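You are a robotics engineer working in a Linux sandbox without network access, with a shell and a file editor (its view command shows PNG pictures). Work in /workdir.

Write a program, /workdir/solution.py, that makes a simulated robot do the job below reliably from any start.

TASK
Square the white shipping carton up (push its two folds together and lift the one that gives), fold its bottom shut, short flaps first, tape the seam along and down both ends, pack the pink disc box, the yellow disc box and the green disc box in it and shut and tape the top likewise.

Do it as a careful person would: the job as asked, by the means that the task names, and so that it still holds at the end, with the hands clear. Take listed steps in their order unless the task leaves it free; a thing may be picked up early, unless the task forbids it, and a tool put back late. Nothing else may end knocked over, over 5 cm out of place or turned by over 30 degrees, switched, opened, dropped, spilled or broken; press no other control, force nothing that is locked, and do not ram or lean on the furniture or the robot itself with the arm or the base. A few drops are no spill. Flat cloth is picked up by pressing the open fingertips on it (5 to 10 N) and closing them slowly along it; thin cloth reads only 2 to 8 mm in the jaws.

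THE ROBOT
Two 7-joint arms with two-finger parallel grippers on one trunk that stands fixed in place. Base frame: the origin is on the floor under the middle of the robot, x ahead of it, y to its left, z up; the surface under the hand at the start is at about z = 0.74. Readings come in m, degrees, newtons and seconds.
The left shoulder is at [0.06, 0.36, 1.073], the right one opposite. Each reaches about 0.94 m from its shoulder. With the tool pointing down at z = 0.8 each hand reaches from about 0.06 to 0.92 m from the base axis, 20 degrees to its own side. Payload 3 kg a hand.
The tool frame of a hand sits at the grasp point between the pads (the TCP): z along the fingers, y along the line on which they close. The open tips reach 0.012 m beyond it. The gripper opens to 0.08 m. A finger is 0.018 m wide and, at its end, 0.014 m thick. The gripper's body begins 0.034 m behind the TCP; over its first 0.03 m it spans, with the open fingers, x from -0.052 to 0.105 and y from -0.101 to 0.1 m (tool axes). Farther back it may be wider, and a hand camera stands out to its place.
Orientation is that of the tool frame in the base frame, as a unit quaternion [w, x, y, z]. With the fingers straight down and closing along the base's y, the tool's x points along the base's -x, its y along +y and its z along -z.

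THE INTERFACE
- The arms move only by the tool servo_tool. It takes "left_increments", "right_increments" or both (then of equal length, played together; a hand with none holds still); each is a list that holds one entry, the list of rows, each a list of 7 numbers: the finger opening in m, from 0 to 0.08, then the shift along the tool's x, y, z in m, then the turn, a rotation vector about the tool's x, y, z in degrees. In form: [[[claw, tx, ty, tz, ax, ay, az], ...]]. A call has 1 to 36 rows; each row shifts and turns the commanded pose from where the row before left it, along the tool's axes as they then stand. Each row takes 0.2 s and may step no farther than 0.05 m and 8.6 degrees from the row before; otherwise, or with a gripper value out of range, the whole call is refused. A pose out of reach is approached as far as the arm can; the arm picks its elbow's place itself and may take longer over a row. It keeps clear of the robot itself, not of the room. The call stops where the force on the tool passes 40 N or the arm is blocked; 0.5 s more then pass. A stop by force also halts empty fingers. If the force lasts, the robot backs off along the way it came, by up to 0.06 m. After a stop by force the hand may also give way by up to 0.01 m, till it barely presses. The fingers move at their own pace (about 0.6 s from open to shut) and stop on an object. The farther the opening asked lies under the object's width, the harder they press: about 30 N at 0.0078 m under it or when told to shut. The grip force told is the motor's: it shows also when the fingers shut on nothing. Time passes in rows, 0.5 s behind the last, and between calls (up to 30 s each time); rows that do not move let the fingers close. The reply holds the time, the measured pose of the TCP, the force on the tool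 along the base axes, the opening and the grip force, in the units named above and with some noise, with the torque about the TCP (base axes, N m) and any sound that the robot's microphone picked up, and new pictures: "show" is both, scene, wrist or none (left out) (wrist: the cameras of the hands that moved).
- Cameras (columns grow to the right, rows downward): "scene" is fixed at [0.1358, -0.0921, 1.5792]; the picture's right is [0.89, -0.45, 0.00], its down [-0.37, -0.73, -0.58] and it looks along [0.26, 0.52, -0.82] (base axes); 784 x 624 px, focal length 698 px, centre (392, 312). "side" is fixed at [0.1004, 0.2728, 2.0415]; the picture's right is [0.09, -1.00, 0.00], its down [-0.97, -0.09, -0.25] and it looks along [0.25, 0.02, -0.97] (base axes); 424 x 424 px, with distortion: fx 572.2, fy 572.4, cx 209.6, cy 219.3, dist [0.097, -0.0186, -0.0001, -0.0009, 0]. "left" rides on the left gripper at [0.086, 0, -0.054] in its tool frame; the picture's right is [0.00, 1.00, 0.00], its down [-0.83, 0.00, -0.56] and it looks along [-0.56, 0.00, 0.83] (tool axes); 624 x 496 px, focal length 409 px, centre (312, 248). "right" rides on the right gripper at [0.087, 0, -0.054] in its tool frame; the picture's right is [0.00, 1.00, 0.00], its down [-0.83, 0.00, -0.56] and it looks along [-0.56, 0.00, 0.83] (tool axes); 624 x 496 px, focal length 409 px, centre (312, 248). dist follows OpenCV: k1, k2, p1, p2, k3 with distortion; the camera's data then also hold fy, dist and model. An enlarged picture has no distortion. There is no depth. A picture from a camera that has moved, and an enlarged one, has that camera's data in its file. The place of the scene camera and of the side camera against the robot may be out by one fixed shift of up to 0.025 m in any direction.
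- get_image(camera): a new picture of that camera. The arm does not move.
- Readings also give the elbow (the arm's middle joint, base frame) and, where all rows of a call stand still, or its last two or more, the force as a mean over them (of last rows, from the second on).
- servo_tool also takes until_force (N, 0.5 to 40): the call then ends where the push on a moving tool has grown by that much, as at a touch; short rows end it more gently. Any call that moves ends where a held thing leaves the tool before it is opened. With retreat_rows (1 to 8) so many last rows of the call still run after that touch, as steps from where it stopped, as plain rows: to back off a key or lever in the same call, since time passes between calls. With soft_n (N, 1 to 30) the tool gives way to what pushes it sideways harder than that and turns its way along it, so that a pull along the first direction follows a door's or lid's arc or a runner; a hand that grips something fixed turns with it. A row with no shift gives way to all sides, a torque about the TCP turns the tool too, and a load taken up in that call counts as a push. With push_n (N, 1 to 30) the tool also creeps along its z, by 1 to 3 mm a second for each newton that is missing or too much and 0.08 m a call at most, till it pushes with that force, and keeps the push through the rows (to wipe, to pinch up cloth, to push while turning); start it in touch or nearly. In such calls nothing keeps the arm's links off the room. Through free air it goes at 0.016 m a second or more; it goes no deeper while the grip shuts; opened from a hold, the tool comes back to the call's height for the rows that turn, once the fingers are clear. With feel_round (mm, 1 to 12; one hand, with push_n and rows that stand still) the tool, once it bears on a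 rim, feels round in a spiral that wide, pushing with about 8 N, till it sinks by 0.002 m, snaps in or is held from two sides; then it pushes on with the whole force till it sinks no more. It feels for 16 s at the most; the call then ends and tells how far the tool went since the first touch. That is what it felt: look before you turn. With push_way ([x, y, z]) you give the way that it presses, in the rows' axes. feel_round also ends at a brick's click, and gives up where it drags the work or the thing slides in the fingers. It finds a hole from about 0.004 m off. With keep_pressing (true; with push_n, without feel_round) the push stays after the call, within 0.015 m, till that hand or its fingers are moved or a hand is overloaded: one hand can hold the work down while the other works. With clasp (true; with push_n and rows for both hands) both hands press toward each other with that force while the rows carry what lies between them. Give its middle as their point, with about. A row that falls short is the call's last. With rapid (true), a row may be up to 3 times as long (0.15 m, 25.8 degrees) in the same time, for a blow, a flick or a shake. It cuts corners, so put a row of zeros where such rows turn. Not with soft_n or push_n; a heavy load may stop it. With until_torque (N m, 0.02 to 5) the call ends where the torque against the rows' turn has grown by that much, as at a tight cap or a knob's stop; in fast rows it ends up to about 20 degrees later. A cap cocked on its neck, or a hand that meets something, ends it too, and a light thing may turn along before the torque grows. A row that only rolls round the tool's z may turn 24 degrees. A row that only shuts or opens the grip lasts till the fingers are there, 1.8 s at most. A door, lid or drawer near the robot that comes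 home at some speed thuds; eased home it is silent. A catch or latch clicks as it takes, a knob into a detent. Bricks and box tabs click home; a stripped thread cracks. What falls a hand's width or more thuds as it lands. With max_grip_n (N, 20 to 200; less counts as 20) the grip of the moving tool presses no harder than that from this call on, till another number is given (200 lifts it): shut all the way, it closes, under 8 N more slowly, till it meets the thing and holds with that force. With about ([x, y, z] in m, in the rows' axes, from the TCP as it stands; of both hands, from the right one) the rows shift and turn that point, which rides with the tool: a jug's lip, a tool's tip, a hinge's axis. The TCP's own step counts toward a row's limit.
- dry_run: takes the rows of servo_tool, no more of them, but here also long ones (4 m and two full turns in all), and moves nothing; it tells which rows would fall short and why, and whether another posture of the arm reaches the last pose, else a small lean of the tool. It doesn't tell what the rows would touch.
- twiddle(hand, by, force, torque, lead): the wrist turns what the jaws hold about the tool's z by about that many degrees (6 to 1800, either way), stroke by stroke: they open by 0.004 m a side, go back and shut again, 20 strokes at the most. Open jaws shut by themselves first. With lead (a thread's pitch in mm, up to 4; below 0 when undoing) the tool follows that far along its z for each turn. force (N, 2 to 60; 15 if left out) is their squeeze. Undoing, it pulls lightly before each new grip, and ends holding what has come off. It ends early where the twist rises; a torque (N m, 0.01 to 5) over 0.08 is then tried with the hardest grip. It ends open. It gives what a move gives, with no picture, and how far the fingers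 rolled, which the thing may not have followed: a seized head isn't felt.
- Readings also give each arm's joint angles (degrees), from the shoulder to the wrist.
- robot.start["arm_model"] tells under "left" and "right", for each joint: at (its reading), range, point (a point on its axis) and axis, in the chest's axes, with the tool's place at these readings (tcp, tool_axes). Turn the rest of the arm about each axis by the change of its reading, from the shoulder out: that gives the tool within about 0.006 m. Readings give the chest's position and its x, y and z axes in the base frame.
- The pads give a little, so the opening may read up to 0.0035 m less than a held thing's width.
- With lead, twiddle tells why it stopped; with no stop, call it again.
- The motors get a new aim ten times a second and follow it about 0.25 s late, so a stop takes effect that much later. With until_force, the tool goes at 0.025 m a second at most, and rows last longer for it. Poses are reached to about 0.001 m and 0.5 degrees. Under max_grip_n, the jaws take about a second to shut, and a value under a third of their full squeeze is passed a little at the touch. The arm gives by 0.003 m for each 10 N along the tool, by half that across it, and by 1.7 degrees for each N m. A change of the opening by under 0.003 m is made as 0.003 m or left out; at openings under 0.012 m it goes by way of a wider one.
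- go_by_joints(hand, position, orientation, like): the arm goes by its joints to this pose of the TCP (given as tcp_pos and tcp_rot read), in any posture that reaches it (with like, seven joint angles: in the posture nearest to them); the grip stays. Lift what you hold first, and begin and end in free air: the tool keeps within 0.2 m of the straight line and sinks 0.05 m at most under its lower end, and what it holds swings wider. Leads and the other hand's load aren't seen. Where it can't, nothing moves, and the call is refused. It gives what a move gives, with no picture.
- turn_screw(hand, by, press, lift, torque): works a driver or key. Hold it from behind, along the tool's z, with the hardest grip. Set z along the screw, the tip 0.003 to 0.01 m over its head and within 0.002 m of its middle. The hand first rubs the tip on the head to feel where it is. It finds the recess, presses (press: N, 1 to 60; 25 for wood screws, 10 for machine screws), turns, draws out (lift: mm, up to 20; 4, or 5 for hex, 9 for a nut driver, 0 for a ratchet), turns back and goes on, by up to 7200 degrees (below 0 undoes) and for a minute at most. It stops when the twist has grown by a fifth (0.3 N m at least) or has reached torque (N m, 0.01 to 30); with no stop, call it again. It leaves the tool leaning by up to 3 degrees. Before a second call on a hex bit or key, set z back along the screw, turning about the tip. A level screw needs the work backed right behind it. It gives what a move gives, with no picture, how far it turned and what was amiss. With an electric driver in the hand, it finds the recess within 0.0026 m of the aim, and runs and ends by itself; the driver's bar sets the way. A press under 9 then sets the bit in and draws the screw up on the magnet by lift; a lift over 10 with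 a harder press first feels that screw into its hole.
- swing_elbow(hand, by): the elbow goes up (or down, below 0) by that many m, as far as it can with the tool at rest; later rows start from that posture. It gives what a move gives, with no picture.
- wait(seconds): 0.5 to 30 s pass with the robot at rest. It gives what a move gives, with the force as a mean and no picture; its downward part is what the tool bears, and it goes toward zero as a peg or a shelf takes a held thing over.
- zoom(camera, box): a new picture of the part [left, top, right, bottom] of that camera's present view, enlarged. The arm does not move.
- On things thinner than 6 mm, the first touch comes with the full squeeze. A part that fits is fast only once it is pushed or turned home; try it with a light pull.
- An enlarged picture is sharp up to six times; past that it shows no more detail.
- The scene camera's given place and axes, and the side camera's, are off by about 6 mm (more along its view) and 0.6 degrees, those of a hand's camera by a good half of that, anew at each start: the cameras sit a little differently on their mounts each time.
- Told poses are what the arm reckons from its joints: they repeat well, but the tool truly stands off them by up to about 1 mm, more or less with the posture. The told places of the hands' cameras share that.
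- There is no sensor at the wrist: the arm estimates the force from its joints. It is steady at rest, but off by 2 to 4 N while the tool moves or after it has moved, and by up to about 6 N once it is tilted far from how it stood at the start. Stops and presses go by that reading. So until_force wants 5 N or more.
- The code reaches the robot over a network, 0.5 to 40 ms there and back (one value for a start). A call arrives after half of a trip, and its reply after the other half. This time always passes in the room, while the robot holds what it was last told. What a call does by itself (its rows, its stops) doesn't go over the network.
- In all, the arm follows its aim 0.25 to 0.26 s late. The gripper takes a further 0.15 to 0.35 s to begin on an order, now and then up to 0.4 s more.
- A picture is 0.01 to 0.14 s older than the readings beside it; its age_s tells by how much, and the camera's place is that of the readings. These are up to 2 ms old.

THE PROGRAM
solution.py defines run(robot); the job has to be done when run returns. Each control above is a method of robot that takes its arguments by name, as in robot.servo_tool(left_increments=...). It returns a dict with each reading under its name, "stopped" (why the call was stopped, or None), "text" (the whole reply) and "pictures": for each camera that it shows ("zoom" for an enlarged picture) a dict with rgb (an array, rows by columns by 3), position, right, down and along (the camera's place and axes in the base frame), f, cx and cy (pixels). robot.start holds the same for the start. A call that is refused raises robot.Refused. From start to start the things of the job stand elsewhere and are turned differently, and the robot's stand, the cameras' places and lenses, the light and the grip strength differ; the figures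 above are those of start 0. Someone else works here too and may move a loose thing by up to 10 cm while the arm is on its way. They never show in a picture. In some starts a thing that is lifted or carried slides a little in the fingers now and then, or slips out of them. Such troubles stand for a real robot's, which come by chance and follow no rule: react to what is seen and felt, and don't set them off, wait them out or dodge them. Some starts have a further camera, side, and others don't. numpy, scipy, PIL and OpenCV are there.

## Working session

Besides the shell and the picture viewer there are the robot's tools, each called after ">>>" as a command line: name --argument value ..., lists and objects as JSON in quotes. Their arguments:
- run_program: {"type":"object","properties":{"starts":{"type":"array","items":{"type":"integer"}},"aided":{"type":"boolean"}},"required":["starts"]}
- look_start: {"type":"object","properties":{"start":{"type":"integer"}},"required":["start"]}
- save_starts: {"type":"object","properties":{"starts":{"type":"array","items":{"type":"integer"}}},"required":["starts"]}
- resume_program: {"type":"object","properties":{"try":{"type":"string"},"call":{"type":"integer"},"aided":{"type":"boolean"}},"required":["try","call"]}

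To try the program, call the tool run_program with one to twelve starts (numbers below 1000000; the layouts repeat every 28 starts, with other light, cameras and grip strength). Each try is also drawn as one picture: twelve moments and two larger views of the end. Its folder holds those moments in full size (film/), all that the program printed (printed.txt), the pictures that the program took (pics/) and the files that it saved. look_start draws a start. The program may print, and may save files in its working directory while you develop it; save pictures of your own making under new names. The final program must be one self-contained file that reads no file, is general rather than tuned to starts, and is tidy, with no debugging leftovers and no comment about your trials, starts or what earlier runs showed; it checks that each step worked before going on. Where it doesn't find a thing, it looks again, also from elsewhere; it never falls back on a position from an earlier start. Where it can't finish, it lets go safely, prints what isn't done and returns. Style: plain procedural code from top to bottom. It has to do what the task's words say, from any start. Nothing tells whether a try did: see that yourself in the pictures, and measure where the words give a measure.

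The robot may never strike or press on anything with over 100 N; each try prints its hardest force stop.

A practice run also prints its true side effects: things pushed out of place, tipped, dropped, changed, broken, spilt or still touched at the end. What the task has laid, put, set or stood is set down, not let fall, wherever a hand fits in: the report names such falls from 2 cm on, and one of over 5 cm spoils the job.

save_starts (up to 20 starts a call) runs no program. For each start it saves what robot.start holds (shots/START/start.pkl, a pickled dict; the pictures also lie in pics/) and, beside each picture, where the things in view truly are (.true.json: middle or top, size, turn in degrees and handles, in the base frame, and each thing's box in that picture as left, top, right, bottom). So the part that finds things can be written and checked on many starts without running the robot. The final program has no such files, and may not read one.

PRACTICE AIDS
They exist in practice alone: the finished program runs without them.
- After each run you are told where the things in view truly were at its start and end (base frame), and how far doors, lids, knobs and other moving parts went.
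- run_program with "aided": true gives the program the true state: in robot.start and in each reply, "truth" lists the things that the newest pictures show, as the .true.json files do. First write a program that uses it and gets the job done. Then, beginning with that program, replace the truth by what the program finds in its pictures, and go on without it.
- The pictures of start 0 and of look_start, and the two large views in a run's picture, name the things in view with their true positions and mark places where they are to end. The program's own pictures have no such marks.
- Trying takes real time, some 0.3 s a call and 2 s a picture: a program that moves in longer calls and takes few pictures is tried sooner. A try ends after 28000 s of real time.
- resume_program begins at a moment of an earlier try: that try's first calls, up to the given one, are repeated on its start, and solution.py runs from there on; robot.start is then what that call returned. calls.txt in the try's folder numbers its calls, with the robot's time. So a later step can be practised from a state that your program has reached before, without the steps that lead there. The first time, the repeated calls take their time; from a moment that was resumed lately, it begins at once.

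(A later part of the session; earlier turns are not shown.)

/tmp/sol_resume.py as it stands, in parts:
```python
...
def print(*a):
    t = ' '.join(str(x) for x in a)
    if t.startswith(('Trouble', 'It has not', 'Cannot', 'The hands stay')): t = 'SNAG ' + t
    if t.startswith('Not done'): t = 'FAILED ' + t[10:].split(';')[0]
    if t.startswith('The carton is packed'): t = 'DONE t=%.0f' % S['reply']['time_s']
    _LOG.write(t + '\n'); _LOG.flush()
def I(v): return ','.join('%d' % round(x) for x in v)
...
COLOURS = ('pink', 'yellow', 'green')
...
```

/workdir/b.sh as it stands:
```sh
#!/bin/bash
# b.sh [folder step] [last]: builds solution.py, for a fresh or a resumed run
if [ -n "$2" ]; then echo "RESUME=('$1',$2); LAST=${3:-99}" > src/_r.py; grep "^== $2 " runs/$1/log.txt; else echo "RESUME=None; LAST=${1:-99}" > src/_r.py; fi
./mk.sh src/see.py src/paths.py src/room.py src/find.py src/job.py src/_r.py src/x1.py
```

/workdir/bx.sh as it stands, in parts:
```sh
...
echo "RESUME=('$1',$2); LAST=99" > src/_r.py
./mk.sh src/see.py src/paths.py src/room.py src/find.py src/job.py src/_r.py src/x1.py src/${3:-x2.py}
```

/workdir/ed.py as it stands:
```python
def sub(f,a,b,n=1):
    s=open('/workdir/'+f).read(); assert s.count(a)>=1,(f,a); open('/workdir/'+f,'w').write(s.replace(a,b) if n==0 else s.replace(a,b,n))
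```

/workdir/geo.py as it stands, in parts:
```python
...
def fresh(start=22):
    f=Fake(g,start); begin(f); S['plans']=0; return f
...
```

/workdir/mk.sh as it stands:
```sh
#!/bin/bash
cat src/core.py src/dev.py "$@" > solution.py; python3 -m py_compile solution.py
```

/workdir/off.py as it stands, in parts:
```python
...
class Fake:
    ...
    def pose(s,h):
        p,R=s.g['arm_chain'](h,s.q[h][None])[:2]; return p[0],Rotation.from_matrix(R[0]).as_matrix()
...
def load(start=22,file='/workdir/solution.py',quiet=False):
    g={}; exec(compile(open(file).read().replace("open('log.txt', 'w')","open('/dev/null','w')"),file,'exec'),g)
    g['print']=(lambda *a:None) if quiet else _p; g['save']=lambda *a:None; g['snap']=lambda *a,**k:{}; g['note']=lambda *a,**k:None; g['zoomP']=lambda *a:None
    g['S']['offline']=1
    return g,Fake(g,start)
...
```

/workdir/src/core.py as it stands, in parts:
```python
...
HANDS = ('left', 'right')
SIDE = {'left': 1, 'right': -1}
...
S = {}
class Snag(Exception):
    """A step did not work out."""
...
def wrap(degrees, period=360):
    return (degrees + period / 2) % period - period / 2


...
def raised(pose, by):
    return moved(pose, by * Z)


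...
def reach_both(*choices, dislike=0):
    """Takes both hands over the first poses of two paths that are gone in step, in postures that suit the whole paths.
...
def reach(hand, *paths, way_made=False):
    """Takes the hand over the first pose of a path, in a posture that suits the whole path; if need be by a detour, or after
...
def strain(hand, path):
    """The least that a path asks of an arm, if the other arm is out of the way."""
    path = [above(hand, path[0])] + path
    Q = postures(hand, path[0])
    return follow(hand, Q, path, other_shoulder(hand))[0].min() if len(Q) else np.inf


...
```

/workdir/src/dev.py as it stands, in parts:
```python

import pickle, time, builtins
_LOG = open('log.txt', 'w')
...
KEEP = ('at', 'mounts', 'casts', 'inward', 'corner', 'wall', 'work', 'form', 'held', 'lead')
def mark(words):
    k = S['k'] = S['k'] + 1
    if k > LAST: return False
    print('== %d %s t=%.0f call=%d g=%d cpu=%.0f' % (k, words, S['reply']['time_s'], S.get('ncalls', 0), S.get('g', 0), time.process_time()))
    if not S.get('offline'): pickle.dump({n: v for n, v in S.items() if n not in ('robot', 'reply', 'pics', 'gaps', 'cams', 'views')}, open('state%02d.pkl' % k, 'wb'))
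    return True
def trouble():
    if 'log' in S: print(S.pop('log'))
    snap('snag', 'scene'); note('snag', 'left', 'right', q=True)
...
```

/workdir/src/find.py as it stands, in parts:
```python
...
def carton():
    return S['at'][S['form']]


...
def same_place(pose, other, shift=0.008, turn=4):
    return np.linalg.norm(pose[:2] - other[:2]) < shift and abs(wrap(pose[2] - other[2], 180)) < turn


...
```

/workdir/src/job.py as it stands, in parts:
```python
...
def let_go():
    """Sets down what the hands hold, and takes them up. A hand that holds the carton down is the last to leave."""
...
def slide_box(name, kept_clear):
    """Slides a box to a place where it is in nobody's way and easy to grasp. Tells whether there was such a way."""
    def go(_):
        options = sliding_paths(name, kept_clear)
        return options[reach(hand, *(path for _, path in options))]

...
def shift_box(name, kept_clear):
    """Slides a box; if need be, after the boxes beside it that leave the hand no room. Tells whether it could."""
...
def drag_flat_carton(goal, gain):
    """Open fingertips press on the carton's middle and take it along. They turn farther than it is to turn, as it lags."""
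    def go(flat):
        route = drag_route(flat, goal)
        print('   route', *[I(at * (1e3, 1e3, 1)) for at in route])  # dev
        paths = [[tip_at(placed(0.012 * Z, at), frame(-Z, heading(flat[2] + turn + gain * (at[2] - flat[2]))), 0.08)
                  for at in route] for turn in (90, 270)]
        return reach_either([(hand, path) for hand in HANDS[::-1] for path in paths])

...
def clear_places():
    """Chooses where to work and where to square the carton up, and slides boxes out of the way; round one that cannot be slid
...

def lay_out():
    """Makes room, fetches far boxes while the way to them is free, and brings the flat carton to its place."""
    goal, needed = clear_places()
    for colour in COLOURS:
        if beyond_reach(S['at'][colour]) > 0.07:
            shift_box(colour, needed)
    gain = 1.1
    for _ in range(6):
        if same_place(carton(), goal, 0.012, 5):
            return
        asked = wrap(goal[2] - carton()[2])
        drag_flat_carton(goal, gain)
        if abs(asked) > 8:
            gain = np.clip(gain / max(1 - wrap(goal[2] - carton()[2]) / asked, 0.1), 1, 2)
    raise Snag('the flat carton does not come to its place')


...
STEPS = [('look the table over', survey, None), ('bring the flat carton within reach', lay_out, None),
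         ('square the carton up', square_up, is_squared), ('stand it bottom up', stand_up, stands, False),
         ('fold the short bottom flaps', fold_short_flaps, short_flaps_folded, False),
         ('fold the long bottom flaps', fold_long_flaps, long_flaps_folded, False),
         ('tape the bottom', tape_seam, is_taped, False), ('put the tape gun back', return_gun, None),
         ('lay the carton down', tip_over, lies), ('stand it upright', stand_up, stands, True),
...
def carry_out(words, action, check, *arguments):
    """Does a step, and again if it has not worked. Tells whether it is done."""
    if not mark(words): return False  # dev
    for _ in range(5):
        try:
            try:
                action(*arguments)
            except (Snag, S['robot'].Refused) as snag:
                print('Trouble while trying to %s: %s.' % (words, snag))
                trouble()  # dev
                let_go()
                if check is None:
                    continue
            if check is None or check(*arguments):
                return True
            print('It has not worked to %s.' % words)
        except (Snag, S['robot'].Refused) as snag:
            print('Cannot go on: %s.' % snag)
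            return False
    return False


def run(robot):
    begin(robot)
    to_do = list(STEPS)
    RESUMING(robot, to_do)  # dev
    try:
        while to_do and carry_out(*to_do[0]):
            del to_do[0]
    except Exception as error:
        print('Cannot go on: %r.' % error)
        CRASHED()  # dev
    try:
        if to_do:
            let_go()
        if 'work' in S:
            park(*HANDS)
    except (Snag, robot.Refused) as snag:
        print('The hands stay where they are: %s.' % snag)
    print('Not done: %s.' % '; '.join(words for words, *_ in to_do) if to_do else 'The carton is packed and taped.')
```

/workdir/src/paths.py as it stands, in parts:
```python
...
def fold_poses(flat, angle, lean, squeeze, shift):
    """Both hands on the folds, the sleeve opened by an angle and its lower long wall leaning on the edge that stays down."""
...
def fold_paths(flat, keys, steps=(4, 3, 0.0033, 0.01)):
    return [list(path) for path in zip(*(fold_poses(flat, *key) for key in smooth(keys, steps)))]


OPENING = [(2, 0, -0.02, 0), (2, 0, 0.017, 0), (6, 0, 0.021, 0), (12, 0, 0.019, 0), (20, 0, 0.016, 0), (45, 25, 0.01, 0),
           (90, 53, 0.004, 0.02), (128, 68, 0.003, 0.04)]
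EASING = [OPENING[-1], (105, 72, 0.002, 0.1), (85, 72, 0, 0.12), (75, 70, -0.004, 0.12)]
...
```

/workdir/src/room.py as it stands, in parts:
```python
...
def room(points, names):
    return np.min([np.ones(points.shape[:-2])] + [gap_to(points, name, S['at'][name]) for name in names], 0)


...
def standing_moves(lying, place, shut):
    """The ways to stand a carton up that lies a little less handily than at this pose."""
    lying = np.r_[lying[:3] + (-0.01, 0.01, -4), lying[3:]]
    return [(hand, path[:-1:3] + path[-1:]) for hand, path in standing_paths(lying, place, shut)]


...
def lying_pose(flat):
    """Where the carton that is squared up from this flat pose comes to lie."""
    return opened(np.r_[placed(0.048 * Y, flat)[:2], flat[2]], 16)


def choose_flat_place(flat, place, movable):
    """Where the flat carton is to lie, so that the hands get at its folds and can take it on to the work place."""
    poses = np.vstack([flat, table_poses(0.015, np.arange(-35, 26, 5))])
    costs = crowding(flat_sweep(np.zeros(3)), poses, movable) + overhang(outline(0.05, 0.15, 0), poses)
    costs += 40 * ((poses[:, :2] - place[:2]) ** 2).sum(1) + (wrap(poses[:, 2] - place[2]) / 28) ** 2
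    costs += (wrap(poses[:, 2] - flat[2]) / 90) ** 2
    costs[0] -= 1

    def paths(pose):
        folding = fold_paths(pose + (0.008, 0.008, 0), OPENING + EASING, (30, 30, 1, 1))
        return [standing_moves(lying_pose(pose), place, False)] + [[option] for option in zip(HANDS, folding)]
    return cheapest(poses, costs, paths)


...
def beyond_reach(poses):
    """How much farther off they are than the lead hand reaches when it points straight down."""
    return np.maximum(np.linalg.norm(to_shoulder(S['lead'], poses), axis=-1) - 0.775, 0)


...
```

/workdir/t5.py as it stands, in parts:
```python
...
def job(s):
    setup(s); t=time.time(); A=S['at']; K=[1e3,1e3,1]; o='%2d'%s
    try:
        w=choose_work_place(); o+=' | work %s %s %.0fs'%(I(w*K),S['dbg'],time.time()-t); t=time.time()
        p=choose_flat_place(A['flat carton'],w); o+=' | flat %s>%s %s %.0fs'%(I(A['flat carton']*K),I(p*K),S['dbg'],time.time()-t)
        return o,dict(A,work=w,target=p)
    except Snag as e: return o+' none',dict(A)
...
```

>>> resume_program --try "122_start139" --call 270

```text
start 139: the program ran to its end; ended at 693 s after 12 calls; force stops 0; side effects: none; picture: runs/128_start139/film.png
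truly, at the start (base frame, m): disc box middle [0.356, 0.47, 0.778], turned -9.0 degrees; white shipping carton inside top [0.485, 0.364, 0.813], turned -101.0 degrees; disc box middle [0.326, 0.401, 0.778], turned -27.0 degrees; disc box middle [0.486, 0.531, 0.778], turned -111.0 degrees; white shipping carton right top flap middle [0.575, 0.172, 0.744], turned to -0.0 degrees (shut 90.0, open 0.0); red tape gun middle [0.557, -0.18, 0.769], turned 3.0 degrees; white shipping carton back top flap middle [0.585, 0.201, 0.75], turned to 0.0 degrees (shut 90.0, open 0.0); white shipping carton right wall middle [0.495, 0.188, 0.744], turned to 2.0 degrees (shut 90.0, open 0.0); white shipping carton back wall middle [0.501, 0.218, 0.75], turned to 178.0 degrees (shut 90.0, open 0.0); leaflet middle [0.785, 0.239, 0.873], turned -93.0 degrees; white shipping carton back bottom flap middle [0.417, 0.235, 0.75], turned to 0.0 degrees (shut 90.0, open 0.0); white shipping carton left bottom flap middle [0.454, 0.401, 0.747], turned to 0.0 degrees (shut 90.0, open 0.0); white shipping carton front bottom flap middle [0.445, 0.372, 0.741], turned to 0.0 degrees (shut 90.0, open 0.0); white shipping carton front top flap middle [0.613, 0.338, 0.741], turned to 0.0 degrees (shut 90.0, open 0.0); white shipping carton left wall middle [0.535, 0.385, 0.747], turned to 2.0 degrees (shut 90.0, open 0.0); white shipping carton left top flap middle [0.615, 0.368, 0.747], turned to 0.0 degrees (shut 90.0, open 0.0)
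truly, at the end (base frame, m): white shipping carton middle [0.492, 0.183, 0.791], turned -1.0 degrees; disc box middle [0.54, 0.141, 0.784], turned 180.0 degrees; white shipping carton inside top [0.491, 0.112, 0.747], turned -1.0 degrees; disc box middle [0.539, 0.082, 0.784], turned 180.0 degrees; disc box middle [0.486, 0.531, 0.778], turned -111.0 degrees; white shipping carton front top flap middle [0.493, 0.214, 0.859], turned to -60.0 degrees (shut 90.0, open 0.0); white shipping carton back top flap middle [0.496, 0.01, 0.86], turned to -58.1 degrees (shut 90.0, open 0.0); white shipping carton left top flap middle [0.394, 0.113, 0.873], turned to 1.3 degrees (shut 90.0, open 0.0); white shipping carton right top flap middle [0.596, 0.111, 0.873], turned to 0.8 degrees (shut 90.0, open 0.0); white shipping carton back wall middle [0.497, 0.04, 0.791], turned to 92.8 degrees (shut 90.0, open 0.0)
truly, parts that move: white shipping carton right top flap turns from 90 (shut) to 0 (open) degrees: -0 at the start, -0 to 0.8 on the way, 0.8 at the end; white shipping carton back top flap turns from 90 (shut) to 0 (open) degrees: 0 at the start, -58.1 to 0 on the way, -58.1 at the end; white shipping carton right wall turns from 90 (shut) to 0 (open) degrees: 2 at the start, 2 to 87.2 on the way, 87.2 at the end; white shipping carton back wall turns from 90 (shut) to 0 (open) degrees: 178 at the start, 92.8 to 178 on the way, 92.8 at the end; white shipping carton back bottom flap turns from 90 (shut) to 0 (open) degrees: 0 at the start, 0 to 90 on the way, 90 at the end; white shipping carton left bottom flap turns from 90 (shut) to 0 (open) degrees: 0 at the start, 0 to 89.8 on the way, 89.8 at the end; white shipping carton front bottom flap turns from 90 (shut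) to 0 (open) degrees: 0 at the start, 0 to 90.1 on the way, 90.1 at the end; white shipping carton front top flap turns from 90 (shut) to 0 (open) degrees: 0 at the start, -60 to 0 on the way, -60 at the end
```

```bash
cd /workdir && cut -c1-230 runs/128_start139/log.txt | head -40; grep -n "^== [12] " -A9 runs/123_start148/log.txt | cut -c1-200; head -c 1500 runs/122_start148/calls.txt | tail -c 300; grep -c . runs/122_start148/calls.txt
```

```text
== 12 pack the yellow box t=677 call=307 g=38 cpu=0
   shift: way made for right
  see stancart 496,113,-1,-3,0,0,-61,-59 q0.63 
     truth 
     inside [0.17, 0.12]
FAILED pack the green box
9:== 1 bring the flat carton within reach t=6 call=8 g=2 cpu=8
10-   work 629,-269,-12 8.0+1.7 n=28 gaps 43,67,156,37,22 0.2,0.0,0.0,0.1,0.1,0.1,0.1,0.0,0.0,1.0
11-   flat 576,-330,-25 1.5+2.3 n=22 gaps 43,101,162,17,91 0.3,2.0,0.0
12-  see gree 913,-94,127 q0.81 
13-   reach right rank 1.9 J -17,50,47,72,-27,28,-193 -> 31,69,-21,65,-30,12,-114 
14-  again gree 915,-94,127 q0.84 
15-   shift green 913,-94,127 873,-94,82 askew 90
16-  again gree 914,-95,127 q0.85 
17-  see gree 872,-92,81 q0.81 
18-   route 627,-347,318 601,-339,326 601,-339,326 576,-330,335
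--
22:== 2 square the carton up t=96 call=41 g=8 cpu=56
23-   reach left rank 2.2 s 40,42,2,53,-2,85,107 -> 33,60,17,54,15,60,99 
24-  again flatcart 579,-332,336 q0.65 
25-  see lyinslee 597,-288,336,17,-2,4,-1,1 q0.55 
26-     truth 
27-== 3 stand it bottom up t=184 call=61 g=10 cpu=60
28-  again lyinslee 598,-290,336,18,0,3,-1,-1 q0.51 
29-   stand right 24
30-  see stanslee 631,-265,-12,3,0,-1,0,0 q0.52 
31-     truth 
24.2 s servo_tool
60 124.2 s get_image
61 124.2 s get_image
62 129.0 s wait
63 130.8 s servo_tool
64 132.5 s servo_tool
65 133.2 s servo_tool
66 134.0 s servo_tool
67 134.8 s servo_tool
68 135.5 s servo_tool
69 135.6 s get_image
70 135.6 s get_image
71 140.5 s wait
72 142.2 s servo_tool
73 143.9 s s95
```

```bash
cd /workdir && cat t40.py | head -20; ls runs/122_start148/pics | grep png | tr '\n' ' '; cat > t54.py <<'EOF'
import sys; sys.argv=sys.argv[:1]
from t5 import *
import geo; G=geo.g
def one(p):
    S.clear(); S['offline']=1; f=fresh(8); keep={h:S[h] for h in HANDS}; S.update(pickle.load(open('runs/123_start148/state02.pkl','rb'))); S.update(keep); S['plans']=0
    ranks=[]; G.update(trace=lambda *h:None,trace_plan=lambda h,r,*a:ranks.append(h[0]+'%.1f'%r))
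    flat=np.array(p); S['at']['flat carton']=flat; G['park'](*HANDS); ranks.clear()
    wide = [raised(pose, 0.012) for pose in fold_poses(flat, 2, 0, -0.024, 0)]
    folding = fold_paths(flat + (0.008, 0.008, 0), OPENING + EASING, (30, 30, 1, 1))
    o=I(flat*(1e3,1e3,1))+' strain '+' '.join('%.1f'%strain(h,q) for h,q in zip(HANDS,folding))+' real '+' '.join('%.1f'%strain(h,[w]+q[::5]) for h,w,q in zip(HANDS,wide,fold_paths(flat,OPENING)))
    try: reach_both([[first] + path[::5] for first, path in zip(wide, fold_paths(flat, OPENING))]); return o+' ok '+' '.join(ranks)
    except Snag as e: return o+' SNAG'
with Pool(2) as P:
    for r in P.imap(one,[(x,y,a) for x,y,a in [(.576,-.33,-25),(.57,-.3,-27),(.57,-.3,-32),(.57,-.32,-30),(.585,-.34,-29),(.56,-.33,-29),(.585,-.33,-22),(.57,-.345,-25)]]): print(r)
EOF
python3 t54.py
```

```text
import json,sys,glob,os
from vis import *
exec(open('src/paths.py').read()); exec(open('src/room.py').read())
from PIL import Image
def pic(folder,f):
    d=json.load(open(f[:-4]+'.json')); d['rgb']=np.array(Image.open(f).convert('RGB')); return d
def view(folder,n):
    f=glob.glob('%s/pics/%03d_*.png'%(folder,n))[0]; c=f.split('_')[-1][:-4]; p=pic(folder,f)
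    return dict(prepare(c,p),rgb=p['rgb'])
def setup(folder):
    S['casts']={}; S['mounts']=np.zeros((2,6)); S['at']={}
    first=[view(folder,n) for n in (1,2,3)]
    S['left']=(first[0]['origin'],)
    t=find_table(first)
    S['inward']=heading(t[2]); S['corner']=placed(0*Z,t)
    return first,t
if __name__=='__main__':
  for folder,packed,groups in (('runs/120_start119',False,[(270,271,275),(346,347,350),(422,423,426),(495,496,499)]),):
    first,t=setup(folder)
    ims=[]
000_left.png 000_right.png 000_scene.png 000_side.png 001_left.png 002_right.png 003_scene.png 008_left.png 009_right.png 013_right.png 017_right.png 019_right.png 038_right.png 042_left.png 043_right.png 057_left.png 058_right.png 067_left.png 068_right.png 078_left.png 079_right.png 088_left.png 089_right.png 098_left.png 099_right.png 108_left.png 109_right.png 576,-330,-25 strain 2.0 0.0 real 1.9 0.0 ok r0.0 l2.0
570,-300,-27 strain 1.1 0.0 real 1.1 0.0 ok r0.0 l1.2
570,-300,-32 strain 1.4 0.0 real 1.3 0.0 ok r0.0 l1.4
570,-320,-30 strain 25.0 0.0 real 22.6 0.0 SNAG
585,-340,-29 strain 45.2 0.0 real 46.1 0.0 SNAG
560,-330,-29 strain 1.8 0.0 real 1.7 0.0 ok r0.0 l1.8
585,-330,-22 strain 1.8 0.0 real 1.8 0.0 ok r0.0 l1.9
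570,-345,-25 strain 26.9 0.0 real 24.8 0.0 SNAG
```

```bash
cd /workdir && python3 - <<'EOF'
from ed import sub
sub('src/room.py', '''        folding = fold_paths(pose + (0.008, 0.008, 0), OPENING + EASING, (30, 30, 1, 1))
        return [standing_moves(lying_pose(pose), place, False)] + [[option] for option in zip(HANDS, folding)]
''', '''        folding = [[(hand, folding_outline(hand, pose + (0.008, -0.008 * SIDE[hand], -2 * SIDE[hand])))] for hand in HANDS]
        return [standing_moves(lying_pose(pose), place, False)] + folding
''')
sub('src/room.py', '''def choose_flat_place(''', '''def folding_outline(hand, flat):
    return fold_paths(flat, OPENING + EASING, (30, 30, 1, 1))[HANDS.index(hand)]


def choose_flat_place(''')
sub('src/job.py', '''def lay_out():
    """Makes room, fetches far boxes while the way to them is free, and brings the flat carton to its place."""
    goal, needed = clear_places()
    for colour in COLOURS:
        if beyond_reach(S['at'][colour]) > 0.07:
            shift_box(colour, needed)
    gain = 1.1
    for _ in range(6):
        if same_place(carton(), goal, 0.012, 5):
            return
        asked = wrap(goal[2] - carton()[2])
        drag_flat_carton(goal, gain)
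        if abs(asked) > 8:
            gain = np.clip(gain / max(1 - wrap(goal[2] - carton()[2]) / asked, 0.1), 1, 2)
    raise Snag('the flat carton does not come to its place')
''', '''def fetch_flat_carton():
    """Drags it till it is at its place, with its folds within reach. Gives its pose."""
    goal, gain = S['flat place'], 1.1
    for _ in range(6):
        if same_place(carton(), goal, 0.012, 5) and all(strain(hand, folding_outline(hand, carton())) < 15 for hand in HANDS):
            return carton()
        asked = wrap(goal[2] - carton()[2])
        drag_flat_carton(goal, gain)
        if abs(asked) > 8:
            gain = np.clip(gain / max(1 - wrap(goal[2] - carton()[2]) / asked, 0.1), 1, 2)
    raise Snag('the flat carton does not come to its place')


def lay_out():
    """Makes room, fetches far boxes while the way to them is free, and brings the flat carton to its place."""
    S['flat place'], needed = clear_places()
    for colour in COLOURS:
        if beyond_reach(S['at'][colour]) > 0.07:
            shift_box(colour, needed)
    fetch_flat_carton()
''')
sub('src/job.py', '''    def go(flat):
        wide = [raised''', '''    def go(_):
        flat = fetch_flat_carton()
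        wide = [raised''')
EOF
grep -n "ONLY\|layouts.pkl" sim.py | head -3; python3 -c "
import pickle; print(sorted(pickle.load(open('/workdir/v/layouts.pkl','rb'))))"; timeout 400 python3 sim.py -l 3 8 0 1 4 9 13 2>&1 | cut -c1-250
```

```text
10:    S.clear(); S['offline']=1; f=fresh(s); S.update(pickle.load(open('v/layouts.pkl','rb'))[s]); S['plans']=0; out=[]; rng=np.random.default_rng(s+100*SEED); t0=time.time(); A=S['at']
105:            if os.environ.get('ONLY') and k>1 and k not in (6,16):
 8 ok 91s | W 628,-254,-12 7.3+1.7 F 639,-294,-10 1.9+2.8 pink 757,-81,158 green 912,-94,-53 R43 | 
 0 ok 60s | W 429,138,0 0.7+3.5 F 435,195,15 4.4+4.0 R43 | 
 1 ok 27s | W 541,98,0 0.3+0.1 F 559,94,-15 0.7+1.1 R33 | 
 4 ok 27s | W 528,126,0 0.1+0.2 F 570,180,-10 1.1+1.1 R43 | 
 9 ok 70s | W 533,147,0 0.2+0.3 F 635,225,-20 3.5+1.8 green 692,419,119 R33 | 
13 ok 32s | W 530,84,0 0.3+0.1 F 470,75,5 1.0+1.0 R24 | Traceback (most recent call last):
  File "<string>", line 2, in <module>
    import pickle; print(sorted(pickle.load(open('/workdir/v/layouts.pkl','rb'))))
                         ~~~~~~^^^^^^^^^^^^^^^^^^^^^^^^^^^^^^^^^^^^^^^^^^^^^^^^^^
TypeError: '<' not supported between instances of 'dict' and 'dict'
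```

```bash
cd /workdir && python3 - <<'EOF'
from ed import sub
s=open('src/job.py').read(); i=s.index('    for _ in range(5):\n        try:\n            try:'); j=s.index('def run(robot)')
open('src/job.py','w').write(s[:i]+'''    for _ in range(6):
        try:
            action(*arguments)
            if check is None or check(*arguments):
                return True
        except (Snag, S['robot'].Refused) as snag:
            print('Trouble while trying to %s: %s.' % (words, snag))
            trouble()  # dev
            let_go()
            if check is not None and check(*arguments):
                return True
        print('It has not worked to %s.' % words)
    return False


'''+s[j:])
sub('src/dev.py', '''def mark(words):
''', '''def mark(words):
    if S['k'] + 1 >= len(STEPS) or STEPS[S['k'] + 1][0] != words or sys._getframe(2).f_code.co_name != 'run': print('   shift: nested', words); return True
''')
sub('src/dev.py', 'import pickle, time, builtins', 'import pickle, time, builtins, sys')
EOF
awk '$1==334' runs/123_start139/calls.txt; ./b.sh 123_start139 13
```

```text
334 761.9 s get_image
== 13 pack the green box t=722 call=307 g=38 cpu=81
```

>>> resume_program --try "123_start139" --call 331

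```text
start 139: the program ran to its end; ended at 1252 s after 198 calls; force stops 0; side effects: none; picture: runs/129_start139/film.png
truly, at the start (base frame, m): disc box middle [0.356, 0.47, 0.778], turned -9.0 degrees; white shipping carton inside top [0.485, 0.364, 0.813], turned -101.0 degrees; disc box middle [0.326, 0.401, 0.778], turned -27.0 degrees; disc box middle [0.486, 0.531, 0.778], turned -111.0 degrees; white shipping carton right top flap middle [0.575, 0.172, 0.744], turned to -0.0 degrees (shut 90.0, open 0.0); red tape gun middle [0.557, -0.18, 0.769], turned 3.0 degrees; white shipping carton back top flap middle [0.585, 0.201, 0.75], turned to 0.0 degrees (shut 90.0, open 0.0); white shipping carton right wall middle [0.495, 0.188, 0.744], turned to 2.0 degrees (shut 90.0, open 0.0); white shipping carton back wall middle [0.501, 0.218, 0.75], turned to 178.0 degrees (shut 90.0, open 0.0); leaflet middle [0.785, 0.239, 0.873], turned -93.0 degrees; white shipping carton back bottom flap middle [0.417, 0.235, 0.75], turned to 0.0 degrees (shut 90.0, open 0.0); white shipping carton left bottom flap middle [0.454, 0.401, 0.747], turned to 0.0 degrees (shut 90.0, open 0.0); white shipping carton front bottom flap middle [0.445, 0.372, 0.741], turned to 0.0 degrees (shut 90.0, open 0.0); white shipping carton front top flap middle [0.613, 0.338, 0.741], turned to 0.0 degrees (shut 90.0, open 0.0); white shipping carton left wall middle [0.535, 0.385, 0.747], turned to 2.0 degrees (shut 90.0, open 0.0); white shipping carton left top flap middle [0.615, 0.368, 0.747], turned to 0.0 degrees (shut 90.0, open 0.0)
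truly, at the end (base frame, m): white shipping carton middle [0.471, 0.169, 0.791], turned 4.0 degrees; disc box middle [0.523, 0.131, 0.784], turned 4.0 degrees; white shipping carton inside top [0.476, 0.098, 0.747], turned 4.0 degrees; disc box middle [0.531, 0.076, 0.784], turned -174.0 degrees; disc box middle [0.433, 0.122, 0.784], turned 7.0 degrees; white shipping carton back top flap middle [0.485, 0.063, 0.841], turned to 90.1 degrees (shut 90.0, open 0.0); white shipping carton left top flap middle [0.413, 0.095, 0.838], turned to 90.0 degrees (shut 90.0, open 0.0); white shipping carton front top flap middle [0.474, 0.134, 0.841], turned to 90.3 degrees (shut 90.0, open 0.0); white shipping carton right top flap middle [0.545, 0.101, 0.838], turned to 90.0 degrees (shut 90.0, open 0.0); white shipping carton back wall middle [0.487, 0.027, 0.791], turned to 92.7 degrees (shut 90.0, open 0.0); white shipping carton left wall middle [0.378, 0.091, 0.791], turned to 87.3 degrees (shut 90.0, open 0.0)
truly, parts that move: white shipping carton right top flap turns from 90 (shut) to 0 (open) degrees: -0 at the start, -0 to 101.8 on the way, 90 at the end; white shipping carton back top flap turns from 90 (shut) to 0 (open) degrees: 0 at the start, -105.8 to 90.4 on the way, 90.1 at the end; white shipping carton right wall turns from 90 (shut) to 0 (open) degrees: 2 at the start, 2 to 121.9 on the way, 87.3 at the end; white shipping carton back wall turns from 90 (shut) to 0 (open) degrees: 178 at the start, 58.1 to 178 on the way, 92.7 at the end; white shipping carton back bottom flap turns from 90 (shut) to 0 (open) degrees: 0 at the start, -1.7 to 90.3 on the way, 90.1 at the end; white shipping carton left bottom flap turns from 90 (shut) to 0 (open) degrees: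 0 at the start, 0 to 123.7 on the way, 89.7 at the end; white shipping carton front bottom flap turns from 90 (shut) to 0 (open) degrees: 0 at the start, -1.5 to 90.3 on the way, 90.1 at the end; white shipping carton front top flap turns from 90 (shut) to 0 (open) degrees: 0 at the start, -111.3 to 90.4 on the way, 90.3 at the end
```

```bash
cd /workdir && cut -c1-200 runs/129_start139/log.txt | head -32; tail -3 runs/129_start139/log.txt | cut -c1-200
```

```text
== 13 pack the green box t=757 call=307 g=38 cpu=1
  see fallgree 451,339,70 q0.71 
  see fallgree 450,336,-19 q0.68 
  again fallgree 449,339,-20 q0.72 
   shift fallen green 450,336,-19 450,396,-4 askew -90
[press] t=804.6 | L p=450,336,786 e=0,0,5 F=-5,1,15
[dragged] t=811.7 | L p=452,394,786 e=2,-2,5 F=-2,-6,13
  see fallgree 451,396,-5 q0.76 
  see fallgree 451,397,-5 q0.76 
   reach left rank 6.3 s -2,13,0,98,-5,114,-7 -> -2,37,0,117,-6,71,-4 
  again fallgree 450,398,-5 q0.83 
  again fallgree 451,398,-5 q0.84 
     !! t=841.9 heard: thud
     !! t=841.9 stopped in row 19 (left hand): the held thing left the tool; the commanded pose is now the measured one
SNAG Trouble while trying to pack the green box: a move was stopped: stopped in row 19 (left hand): the held thing left the tool; the commanded pose is now the measured one.
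   <snag>
[snag] t=841.9 | L p=474,395,1031 e=0,0,0 F=0,-1,0 g=39.6 q=-2,9,0,113,-5,103,-6 | R p=296,-168,1282 e=0,0,0 F=-1,0,-1 q=-8,-57,22,131,27,96,-44
  see stancart 494,112,1,-3,2,0,-60,-58 q0.63 
     truth 
     inside [0.0, 0.0]
     inside [0.0]
SNAG It has not worked to pack the green box.
  see fallgree 519,391,82 q0.83 
   reach left rank 8.5 J -48,-59,42,165,82,45,109 -> -117,-45,126,150,157,49,48 
  again fallgree 521,398,83 q0.84 
  again fallgree 514,396,83 q0.49 
   shift: right fallen green 514,396,83 559,391,422
[down] t=906.1 | L p=554,394,803 e=0,0,0 F=-3,0,0 g=74.7
  see gree 560,392,422 q0.58 
  again gree 561,394,422 q0.64 
  again gree 560,389,422 q0.65 
  again stancart 495,114,1,-3,0,0,-59,-59 q0.61 
     tape [1.0]
== 17 put the tape gun back t=1247 call=503 g=65 cpu=77
DONE t=1252
```

```bash
cd /workdir && ./b.sh && mkdir -p old/src130 && cp src/*.py old/src130/
```

```text
(no output)
```

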